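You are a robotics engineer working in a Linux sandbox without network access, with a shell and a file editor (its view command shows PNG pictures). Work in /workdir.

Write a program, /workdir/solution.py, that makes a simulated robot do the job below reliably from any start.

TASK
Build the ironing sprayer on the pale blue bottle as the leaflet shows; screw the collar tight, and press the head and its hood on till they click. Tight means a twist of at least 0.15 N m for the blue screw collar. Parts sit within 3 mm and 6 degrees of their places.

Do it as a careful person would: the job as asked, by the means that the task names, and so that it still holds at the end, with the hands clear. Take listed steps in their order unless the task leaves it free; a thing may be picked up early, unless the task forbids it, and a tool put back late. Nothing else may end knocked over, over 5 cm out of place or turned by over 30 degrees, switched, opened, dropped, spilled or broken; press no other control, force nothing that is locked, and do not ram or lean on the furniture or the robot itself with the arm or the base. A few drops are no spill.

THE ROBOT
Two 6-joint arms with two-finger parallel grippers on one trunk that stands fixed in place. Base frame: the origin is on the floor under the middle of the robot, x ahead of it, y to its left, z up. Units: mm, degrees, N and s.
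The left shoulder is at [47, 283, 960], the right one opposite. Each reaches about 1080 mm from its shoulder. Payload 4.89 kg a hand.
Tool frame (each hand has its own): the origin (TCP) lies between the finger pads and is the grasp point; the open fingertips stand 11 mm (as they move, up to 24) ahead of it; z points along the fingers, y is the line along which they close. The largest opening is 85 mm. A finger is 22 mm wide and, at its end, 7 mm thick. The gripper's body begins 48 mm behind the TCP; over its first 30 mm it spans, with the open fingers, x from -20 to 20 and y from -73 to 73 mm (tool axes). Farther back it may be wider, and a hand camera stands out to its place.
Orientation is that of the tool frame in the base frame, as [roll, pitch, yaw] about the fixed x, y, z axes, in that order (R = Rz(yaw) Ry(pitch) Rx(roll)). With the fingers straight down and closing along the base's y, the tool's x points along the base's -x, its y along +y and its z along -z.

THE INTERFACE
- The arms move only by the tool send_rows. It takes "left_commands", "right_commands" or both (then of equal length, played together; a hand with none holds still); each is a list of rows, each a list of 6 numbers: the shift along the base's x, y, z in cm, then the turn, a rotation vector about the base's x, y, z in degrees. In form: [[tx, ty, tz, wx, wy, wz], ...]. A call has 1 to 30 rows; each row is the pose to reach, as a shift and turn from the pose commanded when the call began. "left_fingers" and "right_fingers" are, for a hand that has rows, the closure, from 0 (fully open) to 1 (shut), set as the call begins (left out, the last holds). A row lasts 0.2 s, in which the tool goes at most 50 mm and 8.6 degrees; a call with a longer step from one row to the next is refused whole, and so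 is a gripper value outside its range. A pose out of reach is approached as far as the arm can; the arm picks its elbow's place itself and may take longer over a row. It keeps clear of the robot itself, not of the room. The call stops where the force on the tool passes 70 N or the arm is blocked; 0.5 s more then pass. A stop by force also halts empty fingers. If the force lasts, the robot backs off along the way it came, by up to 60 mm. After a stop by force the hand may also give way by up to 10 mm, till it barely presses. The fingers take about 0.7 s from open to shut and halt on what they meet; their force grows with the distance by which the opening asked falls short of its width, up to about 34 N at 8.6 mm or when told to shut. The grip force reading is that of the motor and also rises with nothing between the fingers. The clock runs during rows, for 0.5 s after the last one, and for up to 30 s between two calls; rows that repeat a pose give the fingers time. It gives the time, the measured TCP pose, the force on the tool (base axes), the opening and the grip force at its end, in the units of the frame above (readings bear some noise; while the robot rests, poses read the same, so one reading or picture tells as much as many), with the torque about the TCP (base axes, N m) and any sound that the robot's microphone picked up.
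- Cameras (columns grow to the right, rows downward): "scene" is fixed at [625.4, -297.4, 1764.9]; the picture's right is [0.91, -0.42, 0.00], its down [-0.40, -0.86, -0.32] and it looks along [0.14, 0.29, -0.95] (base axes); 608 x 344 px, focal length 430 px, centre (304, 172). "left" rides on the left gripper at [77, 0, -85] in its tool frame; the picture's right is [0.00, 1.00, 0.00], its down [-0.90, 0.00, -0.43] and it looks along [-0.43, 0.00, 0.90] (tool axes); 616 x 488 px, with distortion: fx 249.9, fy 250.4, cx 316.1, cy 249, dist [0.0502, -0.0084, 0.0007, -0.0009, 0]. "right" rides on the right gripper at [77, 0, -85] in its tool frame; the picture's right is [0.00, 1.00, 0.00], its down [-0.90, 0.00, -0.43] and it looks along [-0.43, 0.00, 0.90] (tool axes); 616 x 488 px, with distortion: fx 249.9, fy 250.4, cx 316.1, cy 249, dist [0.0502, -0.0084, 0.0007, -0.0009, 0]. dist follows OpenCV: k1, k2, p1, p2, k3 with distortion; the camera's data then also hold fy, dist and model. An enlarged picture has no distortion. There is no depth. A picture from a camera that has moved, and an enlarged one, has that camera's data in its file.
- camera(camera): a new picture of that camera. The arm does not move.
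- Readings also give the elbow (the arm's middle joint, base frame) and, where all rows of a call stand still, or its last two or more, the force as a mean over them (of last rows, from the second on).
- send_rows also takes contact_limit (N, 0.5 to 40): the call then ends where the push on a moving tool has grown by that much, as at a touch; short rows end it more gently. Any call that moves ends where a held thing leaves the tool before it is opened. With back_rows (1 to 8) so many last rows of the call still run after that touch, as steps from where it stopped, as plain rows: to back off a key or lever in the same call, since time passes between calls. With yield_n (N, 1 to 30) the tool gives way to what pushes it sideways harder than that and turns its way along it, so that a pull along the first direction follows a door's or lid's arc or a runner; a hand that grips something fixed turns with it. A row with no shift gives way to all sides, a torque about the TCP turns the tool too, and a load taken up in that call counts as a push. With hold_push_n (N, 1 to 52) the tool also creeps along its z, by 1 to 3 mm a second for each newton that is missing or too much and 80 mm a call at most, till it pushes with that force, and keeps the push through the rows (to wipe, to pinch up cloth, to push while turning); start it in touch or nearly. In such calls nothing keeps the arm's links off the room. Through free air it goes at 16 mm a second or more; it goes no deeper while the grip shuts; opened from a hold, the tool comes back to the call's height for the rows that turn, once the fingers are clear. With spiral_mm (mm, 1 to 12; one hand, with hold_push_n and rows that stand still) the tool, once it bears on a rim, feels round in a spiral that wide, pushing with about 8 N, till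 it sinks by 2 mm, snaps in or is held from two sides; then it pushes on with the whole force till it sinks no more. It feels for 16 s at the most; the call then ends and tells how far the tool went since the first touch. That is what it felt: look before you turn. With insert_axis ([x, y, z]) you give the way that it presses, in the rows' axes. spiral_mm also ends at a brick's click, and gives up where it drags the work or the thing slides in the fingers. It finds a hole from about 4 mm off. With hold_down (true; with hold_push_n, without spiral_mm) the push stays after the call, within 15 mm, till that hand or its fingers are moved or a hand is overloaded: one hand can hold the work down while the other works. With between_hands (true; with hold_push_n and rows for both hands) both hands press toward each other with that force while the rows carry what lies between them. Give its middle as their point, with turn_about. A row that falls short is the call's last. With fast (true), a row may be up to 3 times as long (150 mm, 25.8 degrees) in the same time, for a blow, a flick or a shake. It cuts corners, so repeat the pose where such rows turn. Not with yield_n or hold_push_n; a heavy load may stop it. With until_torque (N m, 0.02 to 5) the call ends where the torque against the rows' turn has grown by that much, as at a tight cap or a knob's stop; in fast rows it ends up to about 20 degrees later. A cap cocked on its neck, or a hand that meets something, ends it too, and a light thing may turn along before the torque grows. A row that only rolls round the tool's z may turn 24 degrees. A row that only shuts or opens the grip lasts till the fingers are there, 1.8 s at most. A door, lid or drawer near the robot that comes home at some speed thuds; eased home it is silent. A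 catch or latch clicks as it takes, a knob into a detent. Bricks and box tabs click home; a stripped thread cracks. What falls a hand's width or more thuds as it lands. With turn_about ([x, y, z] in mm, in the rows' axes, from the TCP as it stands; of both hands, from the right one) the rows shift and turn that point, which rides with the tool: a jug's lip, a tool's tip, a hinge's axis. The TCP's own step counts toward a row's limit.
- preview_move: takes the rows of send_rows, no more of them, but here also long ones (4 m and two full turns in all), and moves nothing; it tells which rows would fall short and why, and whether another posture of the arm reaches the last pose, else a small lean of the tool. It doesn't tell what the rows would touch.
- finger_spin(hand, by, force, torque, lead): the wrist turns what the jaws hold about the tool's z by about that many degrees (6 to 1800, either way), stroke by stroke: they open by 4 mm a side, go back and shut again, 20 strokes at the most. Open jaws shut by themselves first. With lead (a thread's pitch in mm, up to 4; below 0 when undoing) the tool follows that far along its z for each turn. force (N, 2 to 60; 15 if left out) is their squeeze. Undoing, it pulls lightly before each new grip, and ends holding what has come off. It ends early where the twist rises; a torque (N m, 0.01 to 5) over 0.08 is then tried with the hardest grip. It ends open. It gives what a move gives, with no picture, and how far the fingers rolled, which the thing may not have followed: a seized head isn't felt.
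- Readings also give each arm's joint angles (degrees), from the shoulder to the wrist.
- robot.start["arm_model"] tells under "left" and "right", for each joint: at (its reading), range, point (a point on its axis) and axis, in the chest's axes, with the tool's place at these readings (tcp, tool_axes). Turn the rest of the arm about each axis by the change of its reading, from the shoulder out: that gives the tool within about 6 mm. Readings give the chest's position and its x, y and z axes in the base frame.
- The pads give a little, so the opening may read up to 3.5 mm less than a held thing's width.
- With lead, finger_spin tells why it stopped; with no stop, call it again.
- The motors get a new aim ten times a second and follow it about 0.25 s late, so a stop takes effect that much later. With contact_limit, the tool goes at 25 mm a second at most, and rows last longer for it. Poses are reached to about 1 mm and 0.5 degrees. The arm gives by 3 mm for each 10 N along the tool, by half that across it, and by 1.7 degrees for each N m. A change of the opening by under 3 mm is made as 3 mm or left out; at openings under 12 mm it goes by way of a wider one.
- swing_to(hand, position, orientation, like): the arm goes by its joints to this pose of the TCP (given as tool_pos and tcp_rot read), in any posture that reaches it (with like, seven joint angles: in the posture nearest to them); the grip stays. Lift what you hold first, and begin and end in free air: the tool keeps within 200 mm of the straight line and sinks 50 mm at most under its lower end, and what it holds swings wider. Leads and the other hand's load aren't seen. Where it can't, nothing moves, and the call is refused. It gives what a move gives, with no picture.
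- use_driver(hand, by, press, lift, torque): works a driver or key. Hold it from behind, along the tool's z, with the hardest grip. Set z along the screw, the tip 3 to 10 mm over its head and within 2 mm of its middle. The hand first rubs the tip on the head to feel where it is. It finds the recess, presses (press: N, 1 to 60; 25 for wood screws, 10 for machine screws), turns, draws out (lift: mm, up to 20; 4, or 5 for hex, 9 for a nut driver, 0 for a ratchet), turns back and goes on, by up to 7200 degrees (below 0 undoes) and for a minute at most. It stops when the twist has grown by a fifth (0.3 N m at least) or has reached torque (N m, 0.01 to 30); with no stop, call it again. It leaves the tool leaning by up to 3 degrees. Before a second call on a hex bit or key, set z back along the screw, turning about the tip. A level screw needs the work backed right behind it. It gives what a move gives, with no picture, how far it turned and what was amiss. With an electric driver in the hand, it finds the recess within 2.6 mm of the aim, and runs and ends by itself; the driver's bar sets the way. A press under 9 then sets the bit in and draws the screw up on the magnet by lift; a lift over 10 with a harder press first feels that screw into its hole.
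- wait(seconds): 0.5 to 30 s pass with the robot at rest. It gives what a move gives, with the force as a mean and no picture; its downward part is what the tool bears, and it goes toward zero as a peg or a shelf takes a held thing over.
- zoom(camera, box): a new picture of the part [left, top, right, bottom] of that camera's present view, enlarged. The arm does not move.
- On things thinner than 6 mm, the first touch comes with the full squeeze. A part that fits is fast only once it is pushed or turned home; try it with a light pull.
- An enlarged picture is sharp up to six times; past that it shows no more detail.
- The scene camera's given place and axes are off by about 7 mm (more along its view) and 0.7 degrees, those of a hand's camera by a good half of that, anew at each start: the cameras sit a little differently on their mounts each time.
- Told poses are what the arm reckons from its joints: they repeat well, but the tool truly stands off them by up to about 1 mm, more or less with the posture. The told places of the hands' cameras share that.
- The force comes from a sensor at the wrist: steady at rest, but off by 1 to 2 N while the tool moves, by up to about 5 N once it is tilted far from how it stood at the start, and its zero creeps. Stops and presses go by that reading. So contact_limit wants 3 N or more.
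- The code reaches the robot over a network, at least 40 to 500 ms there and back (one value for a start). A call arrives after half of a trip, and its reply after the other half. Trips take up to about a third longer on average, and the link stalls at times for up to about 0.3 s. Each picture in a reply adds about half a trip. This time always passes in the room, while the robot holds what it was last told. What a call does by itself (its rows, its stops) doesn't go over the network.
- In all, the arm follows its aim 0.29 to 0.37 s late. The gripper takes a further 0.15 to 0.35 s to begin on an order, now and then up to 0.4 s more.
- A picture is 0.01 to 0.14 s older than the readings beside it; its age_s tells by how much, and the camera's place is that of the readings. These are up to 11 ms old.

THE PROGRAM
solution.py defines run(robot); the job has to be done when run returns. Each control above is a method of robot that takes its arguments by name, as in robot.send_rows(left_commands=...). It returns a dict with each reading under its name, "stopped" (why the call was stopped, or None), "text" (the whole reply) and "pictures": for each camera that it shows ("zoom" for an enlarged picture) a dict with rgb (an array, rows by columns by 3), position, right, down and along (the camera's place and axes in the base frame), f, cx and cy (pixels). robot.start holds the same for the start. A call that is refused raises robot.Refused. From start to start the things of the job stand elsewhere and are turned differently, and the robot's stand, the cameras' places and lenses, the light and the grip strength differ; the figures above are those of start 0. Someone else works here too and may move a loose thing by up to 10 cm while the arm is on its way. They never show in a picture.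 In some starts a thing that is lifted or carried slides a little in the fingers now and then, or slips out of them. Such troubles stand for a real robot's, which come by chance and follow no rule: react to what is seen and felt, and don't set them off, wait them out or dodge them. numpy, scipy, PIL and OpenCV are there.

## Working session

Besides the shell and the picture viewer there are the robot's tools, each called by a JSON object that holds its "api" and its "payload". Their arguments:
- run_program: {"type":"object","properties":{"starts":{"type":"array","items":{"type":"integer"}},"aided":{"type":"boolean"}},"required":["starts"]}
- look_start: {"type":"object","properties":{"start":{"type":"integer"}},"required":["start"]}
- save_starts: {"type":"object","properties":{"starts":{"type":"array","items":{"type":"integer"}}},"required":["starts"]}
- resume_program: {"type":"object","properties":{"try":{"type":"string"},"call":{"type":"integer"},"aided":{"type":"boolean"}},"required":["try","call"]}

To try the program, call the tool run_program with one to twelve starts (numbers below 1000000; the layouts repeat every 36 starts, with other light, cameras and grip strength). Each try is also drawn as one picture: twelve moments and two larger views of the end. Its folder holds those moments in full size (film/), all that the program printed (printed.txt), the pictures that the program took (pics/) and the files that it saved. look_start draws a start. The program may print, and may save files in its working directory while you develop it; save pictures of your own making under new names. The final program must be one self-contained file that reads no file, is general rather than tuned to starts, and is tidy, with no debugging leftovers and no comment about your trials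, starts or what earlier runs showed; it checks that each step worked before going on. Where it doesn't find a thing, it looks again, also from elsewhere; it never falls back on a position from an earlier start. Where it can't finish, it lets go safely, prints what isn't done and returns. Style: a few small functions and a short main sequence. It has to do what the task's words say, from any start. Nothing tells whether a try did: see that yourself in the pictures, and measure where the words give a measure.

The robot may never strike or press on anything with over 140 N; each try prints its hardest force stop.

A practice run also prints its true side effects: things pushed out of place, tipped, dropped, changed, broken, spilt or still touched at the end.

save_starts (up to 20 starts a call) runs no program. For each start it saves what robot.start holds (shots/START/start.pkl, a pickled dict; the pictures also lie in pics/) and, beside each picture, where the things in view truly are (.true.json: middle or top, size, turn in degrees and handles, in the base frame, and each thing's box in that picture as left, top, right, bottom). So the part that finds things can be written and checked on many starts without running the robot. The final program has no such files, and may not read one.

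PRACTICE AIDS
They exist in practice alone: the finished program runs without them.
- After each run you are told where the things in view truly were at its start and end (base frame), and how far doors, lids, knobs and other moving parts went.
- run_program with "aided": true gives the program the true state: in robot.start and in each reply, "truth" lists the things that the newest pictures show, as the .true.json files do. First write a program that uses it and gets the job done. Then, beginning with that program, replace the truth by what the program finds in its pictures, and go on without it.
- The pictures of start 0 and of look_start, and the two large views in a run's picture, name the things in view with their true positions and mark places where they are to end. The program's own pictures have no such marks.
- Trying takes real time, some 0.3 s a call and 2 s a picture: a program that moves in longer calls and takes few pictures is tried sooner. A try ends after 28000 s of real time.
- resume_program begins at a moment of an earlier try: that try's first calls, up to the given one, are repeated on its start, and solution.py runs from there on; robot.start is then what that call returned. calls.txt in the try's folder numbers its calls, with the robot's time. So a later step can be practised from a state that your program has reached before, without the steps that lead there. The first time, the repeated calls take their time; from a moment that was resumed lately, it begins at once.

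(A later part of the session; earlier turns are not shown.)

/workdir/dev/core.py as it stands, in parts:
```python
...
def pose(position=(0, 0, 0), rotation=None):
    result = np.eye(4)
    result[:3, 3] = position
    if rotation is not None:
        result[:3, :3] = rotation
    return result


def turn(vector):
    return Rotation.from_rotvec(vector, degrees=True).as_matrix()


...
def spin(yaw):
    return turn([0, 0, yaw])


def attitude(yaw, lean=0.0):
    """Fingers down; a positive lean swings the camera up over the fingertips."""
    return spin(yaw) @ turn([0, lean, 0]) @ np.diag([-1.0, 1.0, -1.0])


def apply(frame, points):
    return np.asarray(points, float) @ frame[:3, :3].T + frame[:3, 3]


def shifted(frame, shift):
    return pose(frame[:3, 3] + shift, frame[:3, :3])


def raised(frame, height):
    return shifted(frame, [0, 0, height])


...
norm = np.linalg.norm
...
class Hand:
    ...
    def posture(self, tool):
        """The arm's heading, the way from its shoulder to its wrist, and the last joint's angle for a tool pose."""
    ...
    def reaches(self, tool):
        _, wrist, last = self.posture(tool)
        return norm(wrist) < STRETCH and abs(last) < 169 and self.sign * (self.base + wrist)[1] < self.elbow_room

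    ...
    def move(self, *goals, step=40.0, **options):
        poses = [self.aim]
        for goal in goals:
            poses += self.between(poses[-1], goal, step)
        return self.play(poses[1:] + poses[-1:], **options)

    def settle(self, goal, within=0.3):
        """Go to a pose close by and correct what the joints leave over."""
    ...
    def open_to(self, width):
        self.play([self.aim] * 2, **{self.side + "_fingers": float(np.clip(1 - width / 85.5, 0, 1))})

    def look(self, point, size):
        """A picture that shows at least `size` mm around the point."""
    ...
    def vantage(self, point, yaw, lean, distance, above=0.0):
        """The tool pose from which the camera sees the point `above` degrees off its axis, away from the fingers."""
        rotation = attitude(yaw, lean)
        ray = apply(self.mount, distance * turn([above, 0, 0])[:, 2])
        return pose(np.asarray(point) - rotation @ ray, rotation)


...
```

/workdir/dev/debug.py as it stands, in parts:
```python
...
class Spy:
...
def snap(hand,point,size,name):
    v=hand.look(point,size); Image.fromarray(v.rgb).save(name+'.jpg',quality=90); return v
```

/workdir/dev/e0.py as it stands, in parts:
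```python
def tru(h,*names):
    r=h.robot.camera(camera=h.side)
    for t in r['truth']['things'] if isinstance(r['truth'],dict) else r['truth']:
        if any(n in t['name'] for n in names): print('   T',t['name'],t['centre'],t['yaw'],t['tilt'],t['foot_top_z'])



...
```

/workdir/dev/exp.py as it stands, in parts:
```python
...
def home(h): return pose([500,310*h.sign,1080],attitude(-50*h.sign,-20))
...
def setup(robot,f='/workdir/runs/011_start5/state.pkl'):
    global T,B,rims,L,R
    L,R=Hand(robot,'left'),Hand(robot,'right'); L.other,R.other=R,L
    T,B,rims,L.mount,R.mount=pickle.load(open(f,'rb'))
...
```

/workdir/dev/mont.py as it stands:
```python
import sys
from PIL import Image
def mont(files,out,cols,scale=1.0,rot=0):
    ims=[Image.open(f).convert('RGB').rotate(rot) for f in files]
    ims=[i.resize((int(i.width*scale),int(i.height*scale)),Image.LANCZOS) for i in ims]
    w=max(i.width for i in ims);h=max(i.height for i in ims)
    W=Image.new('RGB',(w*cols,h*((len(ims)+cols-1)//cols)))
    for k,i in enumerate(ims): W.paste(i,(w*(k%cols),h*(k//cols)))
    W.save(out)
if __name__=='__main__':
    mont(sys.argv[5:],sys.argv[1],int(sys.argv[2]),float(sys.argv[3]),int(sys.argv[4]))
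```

View /workdir/runs/020_start5/m.png

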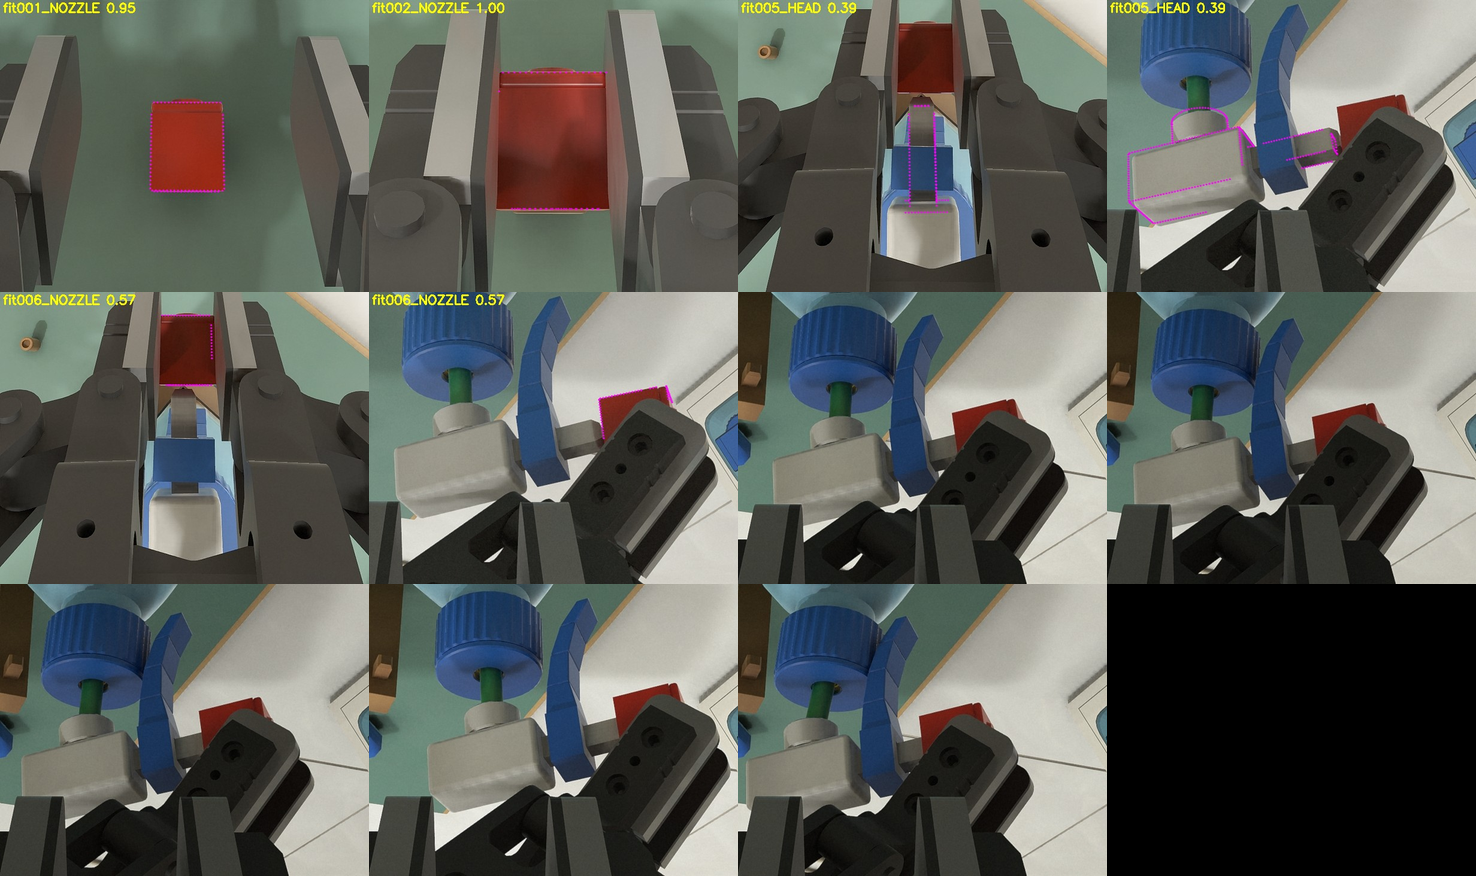

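```bash
cd /workdir && sed -n '572,584p' runs/020_start5/calls.txt; cat > dev/e1.py <<'E'
def run(robot):
    robot=Spy(robot); setup(robot)
    h=R; rim=rims['right']; o=L; dz=rim[2,3]-886.5
    tru(o,'spray head','nozzle')
    head=pose([786.2,0.8,rims['left'][2,3]+25.5],spin(41.5))
    # left: closed fingers, level, from the side, behind the head's back
    o.open_to(0)
    Rm=attitude(-90,-80)
    back=lambda d,s=0: head@pose(np.array([-21-7.5-d,-8+s,18])-Rm@[0,0,24.5],Rm)
    print(o.reaches(back(0)),o.posture(back(0)))
    o.move(back(6,60),back(6,20),step=20); o.move(back(3),step=5); F1=o.force
    o.settle(back(0)); print(o.force-F1)
    snap(o,apply(head,[10,0,18]),45,'b0')
    ax=head[:3,:3]@turn([0,4,0])[:,0]; start=h.aim; F0=h.force
    for d in np.arange(2,26,2):
        st=h.move(shifted(start,-d*ax),step=2)
        print(d,(h.tool[:3,3]-start[:3,3])@ax,head[:3,:3].T@(h.force-F0)); tru(o,'spray head','nozzle','bottle')
        snap(o,apply(head,[10,0,18]),45,f'b{d:02d}')
        if norm(h.force-F0)>20: break
    print(CALLS)
E
cat dev/core.py dev/debug.py dev/exp.py dev/e0.py dev/e1.py > solution.py
```

```text
572 796.6 s zoom
573 796.8 s zoom
574 798.3 s send_rows
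575 799.5 s send_rows
576 800.6 s send_rows
577 801.8 s send_rows
578 803.3 s send_rows
579 803.5 s camera
580 803.7 s zoom
581 805.4 s send_rows
582 805.5 s camera
583 805.8 s zoom
584 807.2 s send_rows
```

{"api": "resume_program", "payload": {"try": "020_start5", "call": 580, "aided": true}}

```text
start 5: the program ran to its end; ended at 834 s after 42 calls; force stops 0; side effects: sp nozzle is still touched; sp head is still touched; picture: runs/021_start5/film.png
truly, at the start (base frame, mm): black neck seal middle [665.0, 110.0, 774.0], turned -90.0 degrees; white pump barrel middle [606.0, 134.0, 788.0], turned 65.0 degrees; long dip tube middle [665.0, 240.0, 802.0], turned -90.0 degrees; steel valve ball middle [770.0, 120.0, 782.0], turned -90.0 degrees; steel return spring middle [713.0, -14.0, 774.0], turned 129.0 degrees; green pump piston middle [701.0, 133.0, 785.0], turned -85.0 degrees; yellow guide bush middle [665.0, -110.0, 774.0], turned -90.0 degrees; blue trigger middle [775.0, -119.0, 806.0], turned -90.0 degrees; red spray nozzle middle [775.0, -205.0, 784.0], turned -90.0 degrees; blue screw collar middle [644.0, -177.0, 773.0], turned -105.0 degrees; white spray head middle [665.0, -259.0, 789.0], turned -90.0 degrees; blue head hood middle [792.0, -311.0, 773.0], turned 38.0 degrees; pale blue sprayer bottle middle [785.0, 0.0, 824.0], turned -90.0 degrees
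truly, at the end (base frame, mm): green pump piston middle [784.0, -2.0, 900.0], turned -84.0 degrees; blue trigger middle [803.0, 15.0, 911.0], turned -139.0 degrees; red spray nozzle middle [811.0, 22.0, 929.0], turned -139.0 degrees; blue screw collar middle [784.0, -2.0, 888.0], turned -177.0 degrees; white spray head middle [793.0, 6.0, 927.0], turned -139.0 degrees; blue head hood middle [792.0, -311.0, 773.0], turned 38.0 degrees; pale blue sprayer bottle middle [784.0, -1.0, 825.0], turned -89.0 degrees; sprayer work board middle [740.0, 0.0, 794.0], turned -90.0 degrees; sprayer leaflet middle [1110.0, 0.0, 883.0], turned -90.0 degrees
.0, 888.0]
6 -6.639171976595142 [ 0.34  0.23 -0.2 ]
   T red spray nozzle [820.0, 30.0, 927.0] -138.0 5 [918.0, 935.0]
   T white spray head [798.0, 10.0, 926.0] -140.0 7 [909.0, 943.0]
   T pale blue sprayer bottle [786.0, 1.0, 825.0] -89.0 1 [762.0, 888.0]
8 -7.458216712457078 [ 0.51 -0.18 -0.2 ]
   T red spray nozzle [819.0, 29.0, 927.0] -139.0 5 [918.0, 936.0]
   T white spray head [798.0, 10.0, 926.0] -140.0 7 [908.0, 943.0]
   T pale blue sprayer bottle [786.0, 1.0, 825.0] -89.0 1 [762.0, 888.0]
10 -9.669336424769405 [ 1.55  0.09 -0.1 ]
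   T red spray nozzle [818.0, 28.0, 927.0] -139.0 5 [918.0, 936.0]
   T white spray head [798.0, 10.0, 926.0] -140.0 8 [908.0, 943.0]
   T pale blue sprayer bottle [786.0, 0.0, 825.0] -89.0 1 [762.0, 888.0]
12 -11.59719179985929 [3.03 0.26 0.2 ]
   T red spray nozzle [816.0, 26.0, 927.0] -139.0 4 [918.0, 936.0]
   T white spray head [797.0, 10.0, 926.0] -140.0 7 [908.0, 943.0]
   T pale blue sprayer bottle [786.0, 0.0, 825.0] -89.0 0 [762.0, 887.0]
14 -12.951542853129949 [ 5.53 -0.09  0.7 ]
   T red spray nozzle [815.0, 26.0, 927.0] -139.0 4 [919.0, 936.0]
   T white spray head [797.0, 9.0, 926.0] -139.0 6 [909.0, 943.0]
   T pale blue sprayer bottle [786.0, 0.0, 825.0] -89.0 0 [762.0, 887.0]
16 -14.382197935932702 [ 8.41 -0.76  1.  ]
   T red spray nozzle [814.0, 25.0, 928.0] -139.0 4 [920.0, 937.0]
   T white spray head [796.0, 8.0, 926.0] -139.0 5 [910.0, 942.0]
   T pale blue sprayer bottle [785.0, 0.0, 825.0] -89.0 0 [762.0, 887.0]
18 -15.60271091244015 [10.68 -0.91  1.4 ]
   T red spray nozzle [814.0, 24.0, 929.0] -139.0 4 [920.0, 937.0]
   T white spray head [795.0, 8.0, 926.0] -139.0 4 [910.0, 942.0]
   T pale blue sprayer bottle [785.0, 0.0, 824.0] -89.0 0 [762.0, 887.0]
20 -16.51205696222749 [12.87 -0.7   1.3 ]
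   T red spray nozzle [813.0, 23.0, 929.0] -139.0 4 [920.0, 938.0]
   T white spray head [794.0, 7.0, 926.0] -139.0 4 [911.0, 942.0]
   T pale blue sprayer bottle [785.0, 0.0, 825.0] -89.0 0 [762.0, 887.0]
22 -18.031422459653054 [16.23 -1.27  1.5 ]
   T red spray nozzle [812.0, 22.0, 929.0] -139.0 4 [921.0, 938.0]
   T white spray head [793.0, 6.0, 927.0] -139.0 4 [911.0, 942.0]
   T pale blue sprayer bottle [785.0, -1.0, 825.0] -89.0 1 [762.0, 888.0]
24 -19.02409417599139 [18.34 -1.    1.9 ]
   T red spray nozzle [811.0, 22.0, 929.0] -139.0 4 [921.0, 938.0]
   T white spray head [793.0, 6.0, 927.0] -139.0 4 [911.0, 942.0]
   T pale blue sprayer bottle [784.0, -1.0, 825.0] -89.0 1 [762.0, 888.0]
[42]
```

```bash
cd /workdir/runs/021_start5 && cat printed.txt; python3 ../../dev/mont.py m.png 4 0.6 0 b*.jpg; tail -1 calls.txt
```

```text
   T red spray nozzle [825.0, 35.0, 926.0] -138.0 5 [918.0, 935.0]
   T white spray head [795.0, 9.0, 926.0] -138.0 5 [909.0, 942.0]
True (np.float64(-11.643097542402362), array([ 542.22, -111.73,  -80.67]), np.float64(-7.416749764252841))
[-0.4 -0.8  0.2]
2 -2.1680570307052838 [ 0.32  0.52 -0.7 ]
   T red spray nozzle [823.0, 33.0, 926.0] -138.0 5 [918.0, 935.0]
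   T white spray head [798.0, 10.0, 926.0] -140.0 7 [909.0, 943.0]
   T pale blue sprayer bottle [786.0, 1.0, 825.0] -89.0 1 [762.0, 888.0]
4 -4.7338804325755115 [ 0.82  0.48 -0.4 ]
   T red spray nozzle [821.0, 31.0, 927.0] -138.0 5 [918.0, 935.0]
   T white spray head [797.0, 11.0, 926.0] -140.0 7 [909.0, 943.0]
   T pale blue sprayer bottle [786.0, 1.0, 825.0] -89.0 1 [762.0, 888.0]
6 -6.639171976595142 [ 0.34  0.23 -0.2 ]
   T red spray nozzle [820.0, 30.0, 927.0] -138.0 5 [918.0, 935.0]
   T white spray head [798.0, 10.0, 926.0] -140.0 7 [909.0, 943.0]
   T pale blue sprayer bottle [786.0, 1.0, 825.0] -89.0 1 [762.0, 888.0]
8 -7.458216712457078 [ 0.51 -0.18 -0.2 ]
   T red spray nozzle [819.0, 29.0, 927.0] -139.0 5 [918.0, 936.0]
   T white spray head [798.0, 10.0, 926.0] -140.0 7 [908.0, 943.0]
   T pale blue sprayer bottle [786.0, 1.0, 825.0] -89.0 1 [762.0, 888.0]
10 -9.669336424769405 [ 1.55  0.09 -0.1 ]
   T red spray nozzle [818.0, 28.0, 927.0] -139.0 5 [918.0, 936.0]
   T white spray head [798.0, 10.0, 926.0] -140.0 8 [908.0, 943.0]
   T pale blue sprayer bottle [786.0, 0.0, 825.0] -89.0 1 [762.0, 888.0]
12 -11.59719179985929 [3.03 0.26 0.2 ]
   T red spray nozzle [816.0, 26.0, 927.0] -139.0 4 [918.0, 936.0]
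   T white spray head [797.0, 10.0, 926.0] -140.0 7 [908.0, 943.0]
   T pale blue sprayer bottle [786.0, 0.0, 825.0] -89.0 0 [762.0, 887.0]
14 -12.951542853129949 [ 5.53 -0.09  0.7 ]
   T red spray nozzle [815.0, 26.0, 927.0] -139.0 4 [919.0, 936.0]
   T white spray head [797.0, 9.0, 926.0] -139.0 6 [909.0, 943.0]
   T pale blue sprayer bottle [786.0, 0.0, 825.0] -89.0 0 [762.0, 887.0]
16 -14.382197935932702 [ 8.41 -0.76  1.  ]
   T red spray nozzle [814.0, 25.0, 928.0] -139.0 4 [920.0, 937.0]
   T white spray head [796.0, 8.0, 926.0] -139.0 5 [910.0, 942.0]
   T pale blue sprayer bottle [785.0, 0.0, 825.0] -89.0 0 [762.0, 887.0]
18 -15.60271091244015 [10.68 -0.91  1.4 ]
   T red spray nozzle [814.0, 24.0, 929.0] -139.0 4 [920.0, 937.0]
   T white spray head [795.0, 8.0, 926.0] -139.0 4 [910.0, 942.0]
   T pale blue sprayer bottle [785.0, 0.0, 824.0] -89.0 0 [762.0, 887.0]
20 -16.51205696222749 [12.87 -0.7   1.3 ]
   T red spray nozzle [813.0, 23.0, 929.0] -139.0 4 [920.0, 938.0]
   T white spray head [794.0, 7.0, 926.0] -139.0 4 [911.0, 942.0]
   T pale blue sprayer bottle [785.0, 0.0, 825.0] -89.0 0 [762.0, 887.0]
22 -18.031422459653054 [16.23 -1.27  1.5 ]
   T red spray nozzle [812.0, 22.0, 929.0] -139.0 4 [921.0, 938.0]
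   T white spray head [793.0, 6.0, 927.0] -139.0 4 [911.0, 942.0]
   T pale blue sprayer bottle [785.0, -1.0, 825.0] -89.0 1 [762.0, 888.0]
24 -19.02409417599139 [18.34 -1.    1.9 ]
   T red spray nozzle [811.0, 22.0, 929.0] -139.0 4 [921.0, 938.0]
   T white spray head [793.0, 6.0, 927.0] -139.0 4 [911.0, 942.0]
   T pale blue sprayer bottle [784.0, -1.0, 825.0] -89.0 1 [762.0, 888.0]
[42]
622 833.7 s zoom
```

View /workdir/runs/021_start5/m.png

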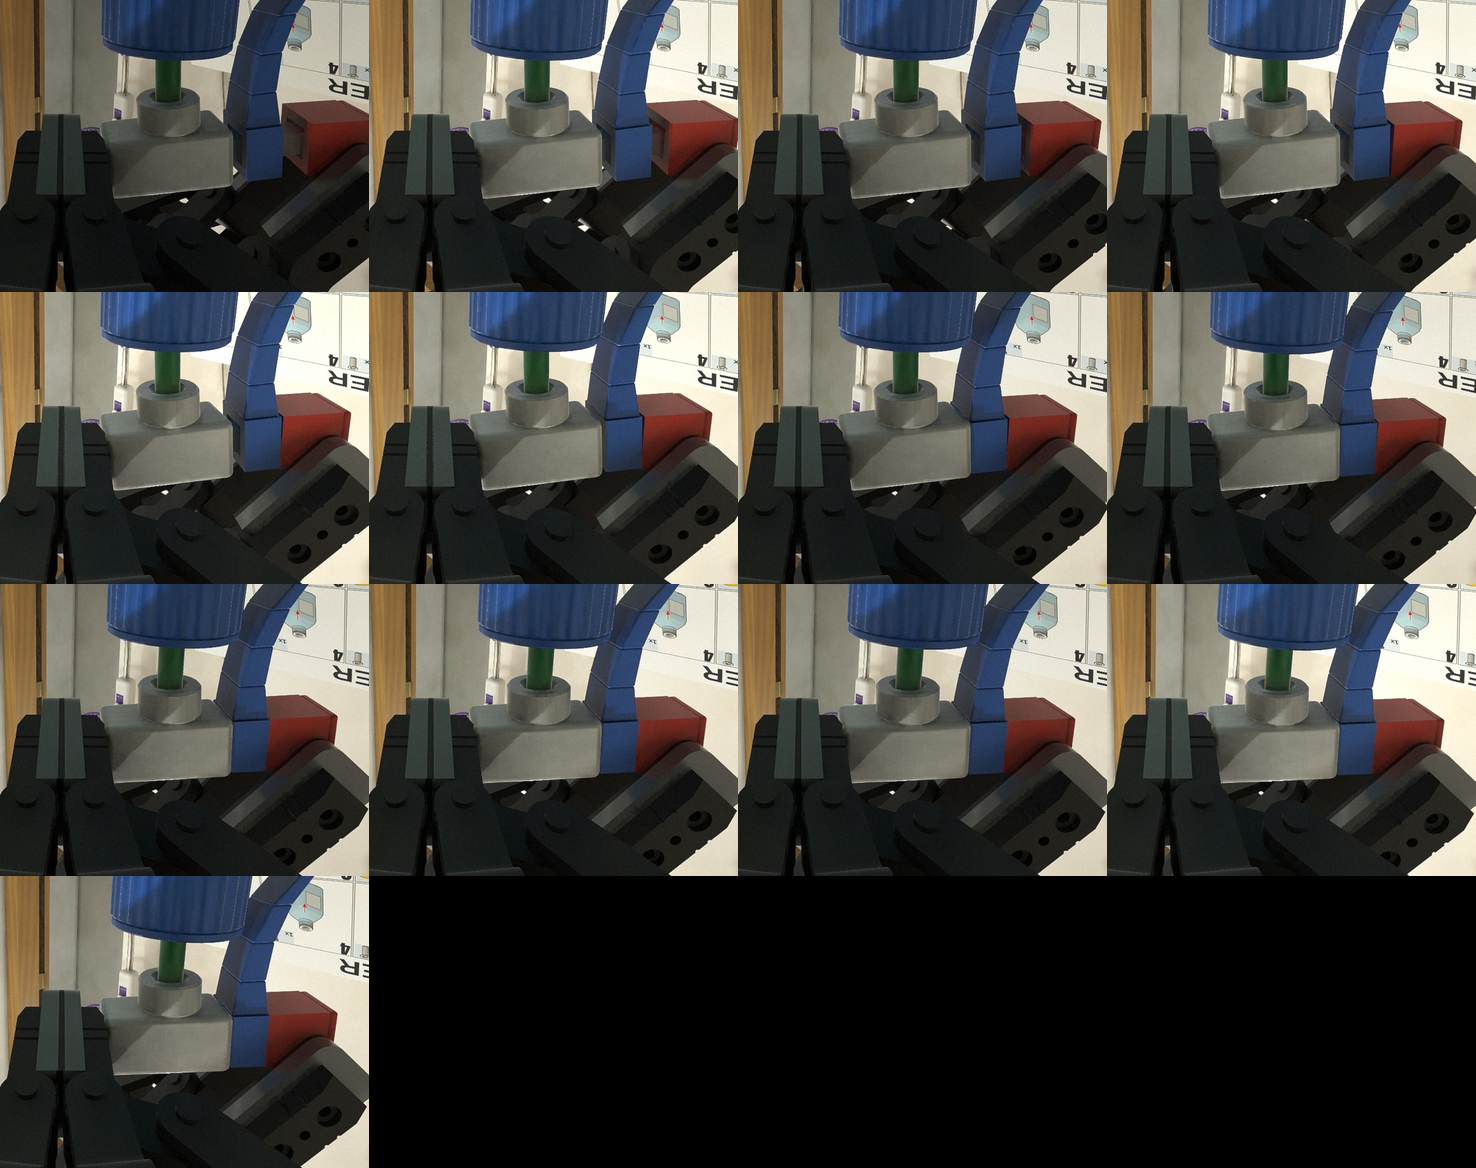

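```bash
cd /workdir && cat > dev/e1.py <<'E'
def run(robot):
    robot=Spy(robot); setup(robot)
    h=R; rim=rims['right']; o=L; dz=rim[2,3]-886.5
    h.open_to(28); tru(o,'spray head','nozzle','trigger','piston')
    h.move(raised(h.aim,45),step=15)
    o.move(shifted(o.aim,-5*spin(41)[:,0])); o.move(o.aim@pose([0,0,-50])); o.open_to(60)
    tru(o,'spray head','nozzle','trigger','piston')
    V={'head':[],'hood':[]}
    c=np.array([793,7,925.])
    h.move(raised(h.aim,30),home(h))
    for yaw,lean,d in ((-49,-80,130),(-49,-55,150),(-20,-50,160),(-85,-45,160),(131,35,130),(100,20,140)):
        o.move(o.vantage(c,yaw,lean,d,5)); V['head'].append(o.look(c,42))
    o.move(home(o))
    c=np.array([792,-311,773.])
    for yaw,lean,d in ((-142,35,130),(-52,-10,150),(-52,-40,160),(0,-40,160),(38,-40,160),(80,-30,160),(128,0,150),(128,35,130),(-100,35,130)):
        h.move(h.vantage(c,yaw,lean,d+15,0)); V['hood'].append(h.look(c,27))
    pickle.dump({k:[dict(rgb=v.rgb,f=v.focal,c=v.centre,camera=v.camera,tool=v.tool) for v in vs] for k,vs in V.items()},open('views.pkl','wb'))
    for k,vs in V.items():
        for i,v in enumerate(vs): Image.fromarray(v.rgb).save(f'v_{k}{i}.jpg',quality=92)
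    print(CALLS)
E
cat dev/core.py dev/debug.py dev/exp.py dev/e0.py dev/e1.py > solution.py
```

```text
(no output)
```

{"api": "resume_program", "payload": {"try": "021_start5", "call": 604, "aided": true}}

```text
start 5: the program ran to its end; ended at 897 s after 43 calls; force stops 0; side effects: none; picture: runs/022_start5/film.png
truly, at the start (base frame, mm): black neck seal middle [665.0, 110.0, 774.0], turned -90.0 degrees; white pump barrel middle [606.0, 134.0, 788.0], turned 65.0 degrees; long dip tube middle [665.0, 240.0, 802.0], turned -90.0 degrees; steel valve ball middle [770.0, 120.0, 782.0], turned -90.0 degrees; steel return spring middle [713.0, -14.0, 774.0], turned 129.0 degrees; green pump piston middle [701.0, 133.0, 785.0], turned -85.0 degrees; yellow guide bush middle [665.0, -110.0, 774.0], turned -90.0 degrees; blue trigger middle [775.0, -119.0, 806.0], turned -90.0 degrees; red spray nozzle middle [775.0, -205.0, 784.0], turned -90.0 degrees; blue screw collar middle [644.0, -177.0, 773.0], turned -105.0 degrees; white spray head middle [665.0, -259.0, 789.0], turned -90.0 degrees; blue head hood middle [792.0, -311.0, 773.0], turned 38.0 degrees; pale blue sprayer bottle middle [785.0, 0.0, 824.0], turned -90.0 degrees
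truly, at the end (base frame, mm): green pump piston middle [786.0, 0.0, 900.0], turned -85.0 degrees; blue trigger middle [810.0, 20.0, 906.0], turned -141.0 degrees; red spray nozzle middle [874.0, 68.0, 770.0], turned 14.0 degrees; blue screw collar middle [785.0, 0.0, 888.0], turned -177.0 degrees; white spray head middle [796.0, 9.0, 925.0], turned -141.0 degrees; blue head hood middle [807.0, -235.0, 773.0], turned 23.0 degrees; pale blue sprayer bottle middle [785.0, 0.0, 824.0], turned -89.0 degrees; sprayer work board middle [740.0, 0.0, 794.0], turned -90.0 degrees
   T green pump piston [787.0, 2.0, 900.0] -84.0 4 [877.0, 924.0]
   T blue trigger [807.0, 18.0, 909.0] -139.0 7 [880.0, 937.0]
   T red spray nozzle [817.0, 27.0, 927.0] -139.0 7 [918.0, 936.0]
   T white spray head [798.0, 11.0, 926.0] -140.0 7 [909.0, 943.0]
   T green pump piston [786.0, 1.0, 900.0] -85.0 3 [876.0, 923.0]
   T blue trigger [806.0, 17.0, 909.0] -140.0 6 [881.0, 937.0]
   T red spray nozzle [815.0, 25.0, 927.0] -140.0 6 [918.0, 936.0]
   T white spray head [796.0, 9.0, 926.0] -140.0 6 [909.0, 942.0]
  [19 send_rows t=855.6] heard: thud
[43]
```

```bash
cd /workdir/runs/022_start5 && cat printed.txt; python3 ../../dev/mont.py m.png 4 0.65 0 v_*.jpg; tail -1 calls.txt
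```

```text
   T green pump piston [787.0, 2.0, 900.0] -84.0 4 [877.0, 924.0]
   T blue trigger [807.0, 18.0, 909.0] -139.0 7 [880.0, 937.0]
   T red spray nozzle [817.0, 27.0, 927.0] -139.0 7 [918.0, 936.0]
   T white spray head [798.0, 11.0, 926.0] -140.0 7 [909.0, 943.0]
   T green pump piston [786.0, 1.0, 900.0] -85.0 3 [876.0, 923.0]
   T blue trigger [806.0, 17.0, 909.0] -140.0 6 [881.0, 937.0]
   T red spray nozzle [815.0, 25.0, 927.0] -140.0 6 [918.0, 936.0]
   T white spray head [796.0, 9.0, 926.0] -140.0 6 [909.0, 942.0]
  [19 send_rows t=855.6] heard: thud
[43]
647 897.3 s zoom
```

View /workdir/runs/022_start5/m.png

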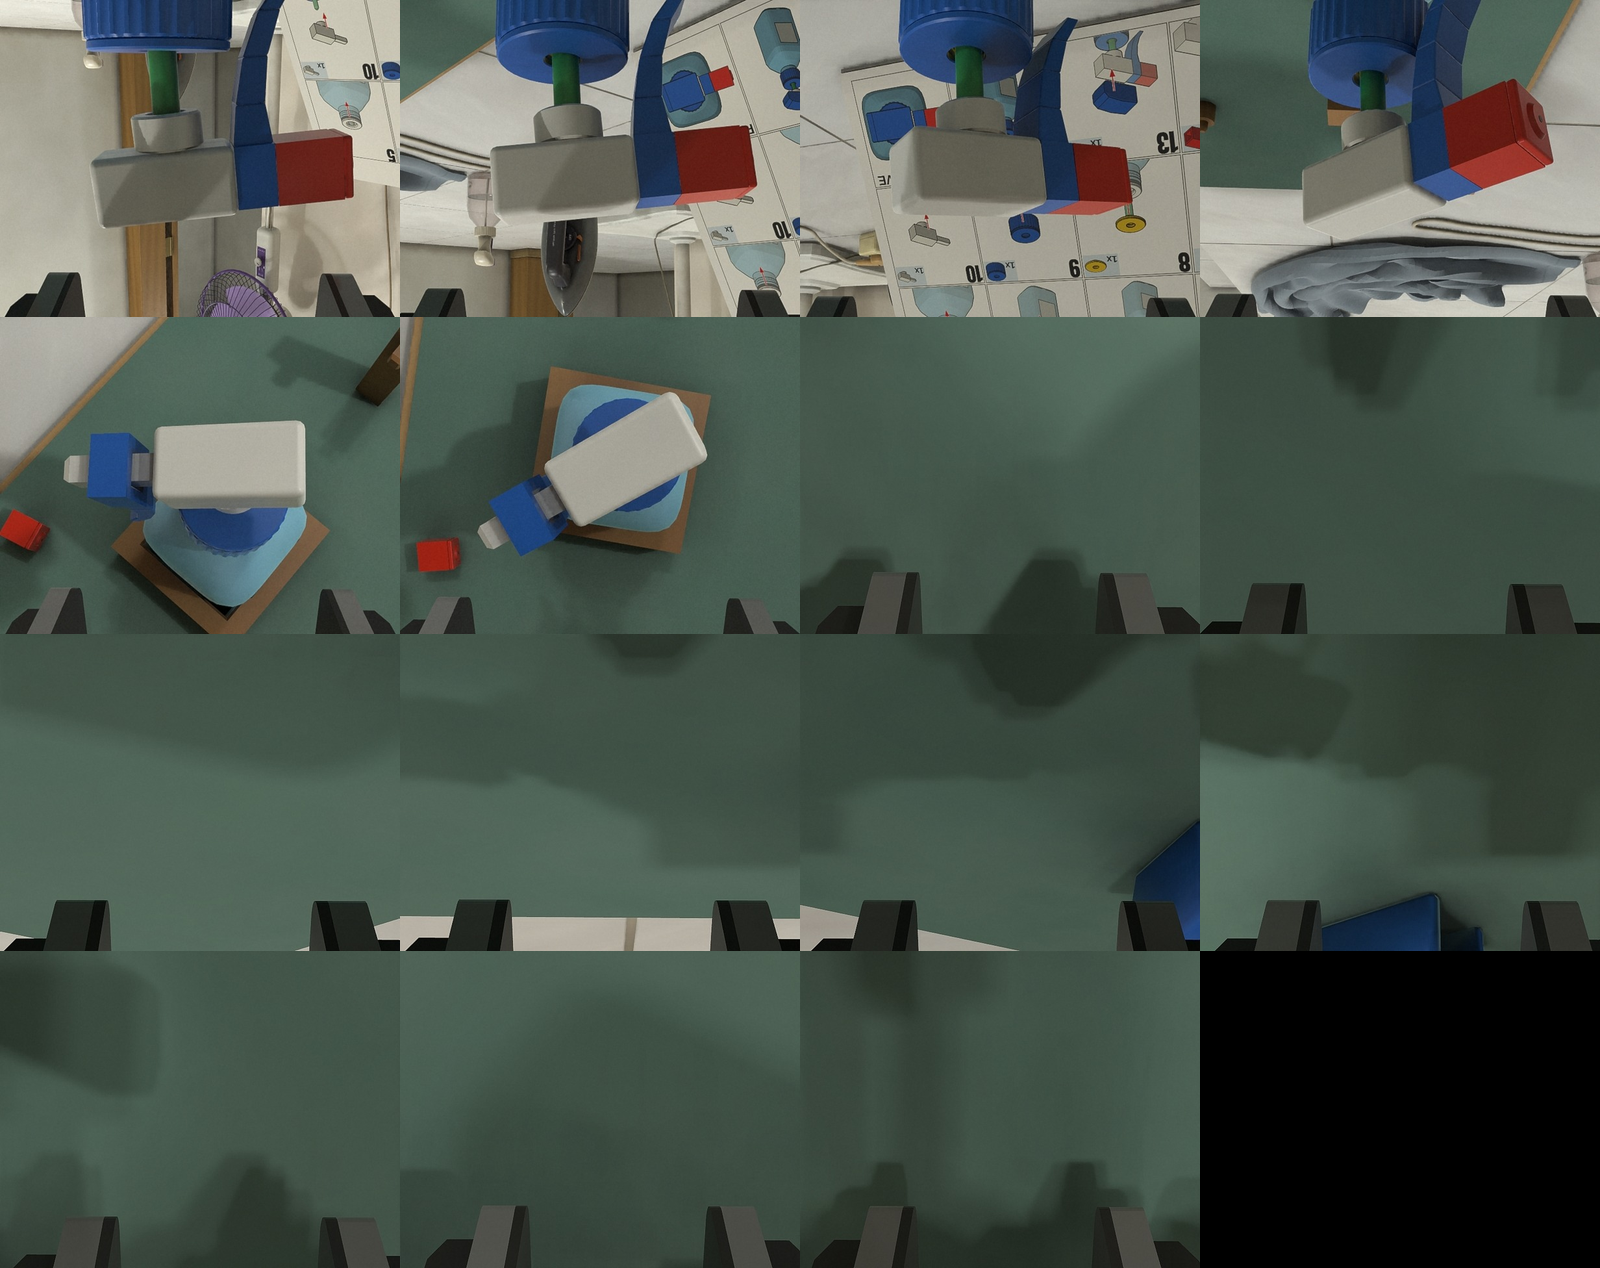

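```bash
cd /workdir && sed -n '604,626p' runs/022_start5/calls.txt; cp runs/022_start5/views.pkl dev/views_head.pkl; cat > dev/e1.py <<'E'
def where(h,name):
    r=h.robot.camera(camera=h.side)
    return next((np.array(t['centre']),t['yaw']) for t in (r['truth']['things'] if isinstance(r['truth'],dict) else r['truth']) if name in t['name'])
def run(robot):
    robot=Spy(robot); setup(robot)
    h=R; rim=rims['right']; o=L; dz=rim[2,3]-886.5
    for k in range(4):
        tru(o,'spray head','nozzle','trigger'); robot.wait(seconds=30)
    V={'hood':[]}
    h.move(raised(h.aim,30),home(h))
    h.move(h.vantage(np.array([792,-311,773.]),-142,35,160)); c,y=where(h,'hood'); print(c,y)
    for yaw,lean,d in ((-180,35,130),(-90,-10,150),(-90,-40,160),(-40,-40,160),(0,-40,160),(42,-30,160),(90,0,150),(90,35,130),(-140,35,130)):
        h.move(raised(h.aim,20),raised(h.vantage(c,yaw+y,lean,d+15,0),20),h.vantage(c,yaw+y,lean,d+15,0)); V['hood'].append(h.look(c,27))
    print(where(h,'hood'))
    tru(o,'spray head','nozzle','trigger')
    pickle.dump({k:[dict(rgb=v.rgb,f=v.focal,c=v.centre,camera=v.camera,tool=v.tool) for v in vs] for k,vs in V.items()},open('views.pkl','wb'))
    for k,vs in V.items():
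        for i,v in enumerate(vs): Image.fromarray(v.rgb).save(f'v_{k}{i}.jpg',quality=92)
    print(CALLS)
E
cat dev/core.py dev/debug.py dev/exp.py dev/e0.py dev/e1.py > solution.py
```

```text
604 822.9 s zoom
605 824.7 s send_rows
606 824.9 s camera
607 826.7 s send_rows
608 828.0 s send_rows
609 829.3 s send_rows
610 831.3 s send_rows
611 831.5 s camera
612 836.7 s send_rows
613 838.8 s send_rows
614 840.2 s send_rows
615 840.4 s zoom
616 842.2 s send_rows
617 842.4 s zoom
618 844.3 s send_rows
619 844.5 s zoom
620 847.3 s send_rows
621 847.5 s zoom
622 852.9 s send_rows
623 855.6 s send_rows
624 855.8 s zoom
625 857.8 s send_rows
626 858.0 s zoom
```

{"api": "resume_program", "payload": {"try": "022_start5", "call": 611, "aided": true}}

```text
start 5: the program ran to its end; ended at 1002 s after 34 calls; force stops 0; side effects: none; picture: runs/023_start5/film.png
truly, at the start (base frame, mm): black neck seal middle [665.0, 110.0, 774.0], turned -90.0 degrees; white pump barrel middle [606.0, 134.0, 788.0], turned 65.0 degrees; long dip tube middle [665.0, 240.0, 802.0], turned -90.0 degrees; steel valve ball middle [770.0, 120.0, 782.0], turned -90.0 degrees; steel return spring middle [713.0, -14.0, 774.0], turned 129.0 degrees; green pump piston middle [701.0, 133.0, 785.0], turned -85.0 degrees; yellow guide bush middle [665.0, -110.0, 774.0], turned -90.0 degrees; blue trigger middle [775.0, -119.0, 806.0], turned -90.0 degrees; red spray nozzle middle [775.0, -205.0, 784.0], turned -90.0 degrees; blue screw collar middle [644.0, -177.0, 773.0], turned -105.0 degrees; white spray head middle [665.0, -259.0, 789.0], turned -90.0 degrees; blue head hood middle [792.0, -311.0, 773.0], turned 38.0 degrees; pale blue sprayer bottle middle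 [785.0, 0.0, 824.0], turned -90.0 degrees
truly, at the end (base frame, mm): green pump piston middle [786.0, 1.0, 900.0], turned -85.0 degrees; blue trigger middle [806.0, 17.0, 909.0], turned -140.0 degrees; red spray nozzle middle [815.0, 25.0, 927.0], turned -140.0 degrees; blue screw collar middle [785.0, 0.0, 888.0], turned -177.0 degrees; white spray head middle [796.0, 9.0, 926.0], turned -140.0 degrees; blue head hood middle [808.0, -236.0, 773.0], turned 39.0 degrees; pale blue sprayer bottle middle [785.0, 0.0, 824.0], turned -89.0 degrees; sprayer work board middle [740.0, 0.0, 794.0], turned -90.0 degrees; sprayer leaflet middle [1110.0, 0.0, 883.0], turned -90.0 degrees
   T blue trigger [806.0, 17.0, 909.0] -140.0 6 [881.0, 937.0]
   T red spray nozzle [815.0, 25.0, 927.0] -140.0 6 [918.0, 936.0]
   T white spray head [796.0, 9.0, 926.0] -140.0 6 [909.0, 942.0]
   T blue trigger [806.0, 17.0, 909.0] -140.0 6 [881.0, 937.0]
   T red spray nozzle [815.0, 25.0, 927.0] -140.0 6 [918.0, 936.0]
   T white spray head [796.0, 9.0, 926.0] -140.0 6 [909.0, 942.0]
   T blue trigger [806.0, 17.0, 909.0] -140.0 6 [881.0, 937.0]
   T red spray nozzle [815.0, 25.0, 927.0] -140.0 6 [918.0, 936.0]
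   T white spray head [796.0, 9.0, 926.0] -140.0 6 [909.0, 942.0]
   T blue trigger [806.0, 17.0, 909.0] -140.0 6 [881.0, 937.0]
   T red spray nozzle [815.0, 25.0, 927.0] -140.0 6 [918.0, 936.0]
   T white spray head [796.0, 9.0, 926.0] -140.0 6 [909.0, 942.0]
[ 808. -236.  773.] 39.0
(array([ 808., -236.,  773.]), 39.0)
   T blue trigger [806.0, 17.0, 909.0] -140.0 6 [881.0, 937.0]
   T red spray nozzle [815.0, 25.0, 927.0] -140.0 6 [918.0, 936.0]
   T white spray head [796.0, 9.0, 926.0] -140.0 6 [909.0, 942.0]
[34]
```

```bash
cd /workdir/runs/023_start5 && cat printed.txt; python3 ../../dev/mont.py m.png 3 0.8 0 v_*.jpg; tail -1 calls.txt
```

```text
   T blue trigger [806.0, 17.0, 909.0] -140.0 6 [881.0, 937.0]
   T red spray nozzle [815.0, 25.0, 927.0] -140.0 6 [918.0, 936.0]
   T white spray head [796.0, 9.0, 926.0] -140.0 6 [909.0, 942.0]
   T blue trigger [806.0, 17.0, 909.0] -140.0 6 [881.0, 937.0]
   T red spray nozzle [815.0, 25.0, 927.0] -140.0 6 [918.0, 936.0]
   T white spray head [796.0, 9.0, 926.0] -140.0 6 [909.0, 942.0]
   T blue trigger [806.0, 17.0, 909.0] -140.0 6 [881.0, 937.0]
   T red spray nozzle [815.0, 25.0, 927.0] -140.0 6 [918.0, 936.0]
   T white spray head [796.0, 9.0, 926.0] -140.0 6 [909.0, 942.0]
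   T blue trigger [806.0, 17.0, 909.0] -140.0 6 [881.0, 937.0]
   T red spray nozzle [815.0, 25.0, 927.0] -140.0 6 [918.0, 936.0]
   T white spray head [796.0, 9.0, 926.0] -140.0 6 [909.0, 942.0]
[ 808. -236.  773.] 39.0
(array([ 808., -236.,  773.]), 39.0)
   T blue trigger [806.0, 17.0, 909.0] -140.0 6 [881.0, 937.0]
   T red spray nozzle [815.0, 25.0, 927.0] -140.0 6 [918.0, 936.0]
   T white spray head [796.0, 9.0, 926.0] -140.0 6 [909.0, 942.0]
[34]
645 1002.2 s camera
```

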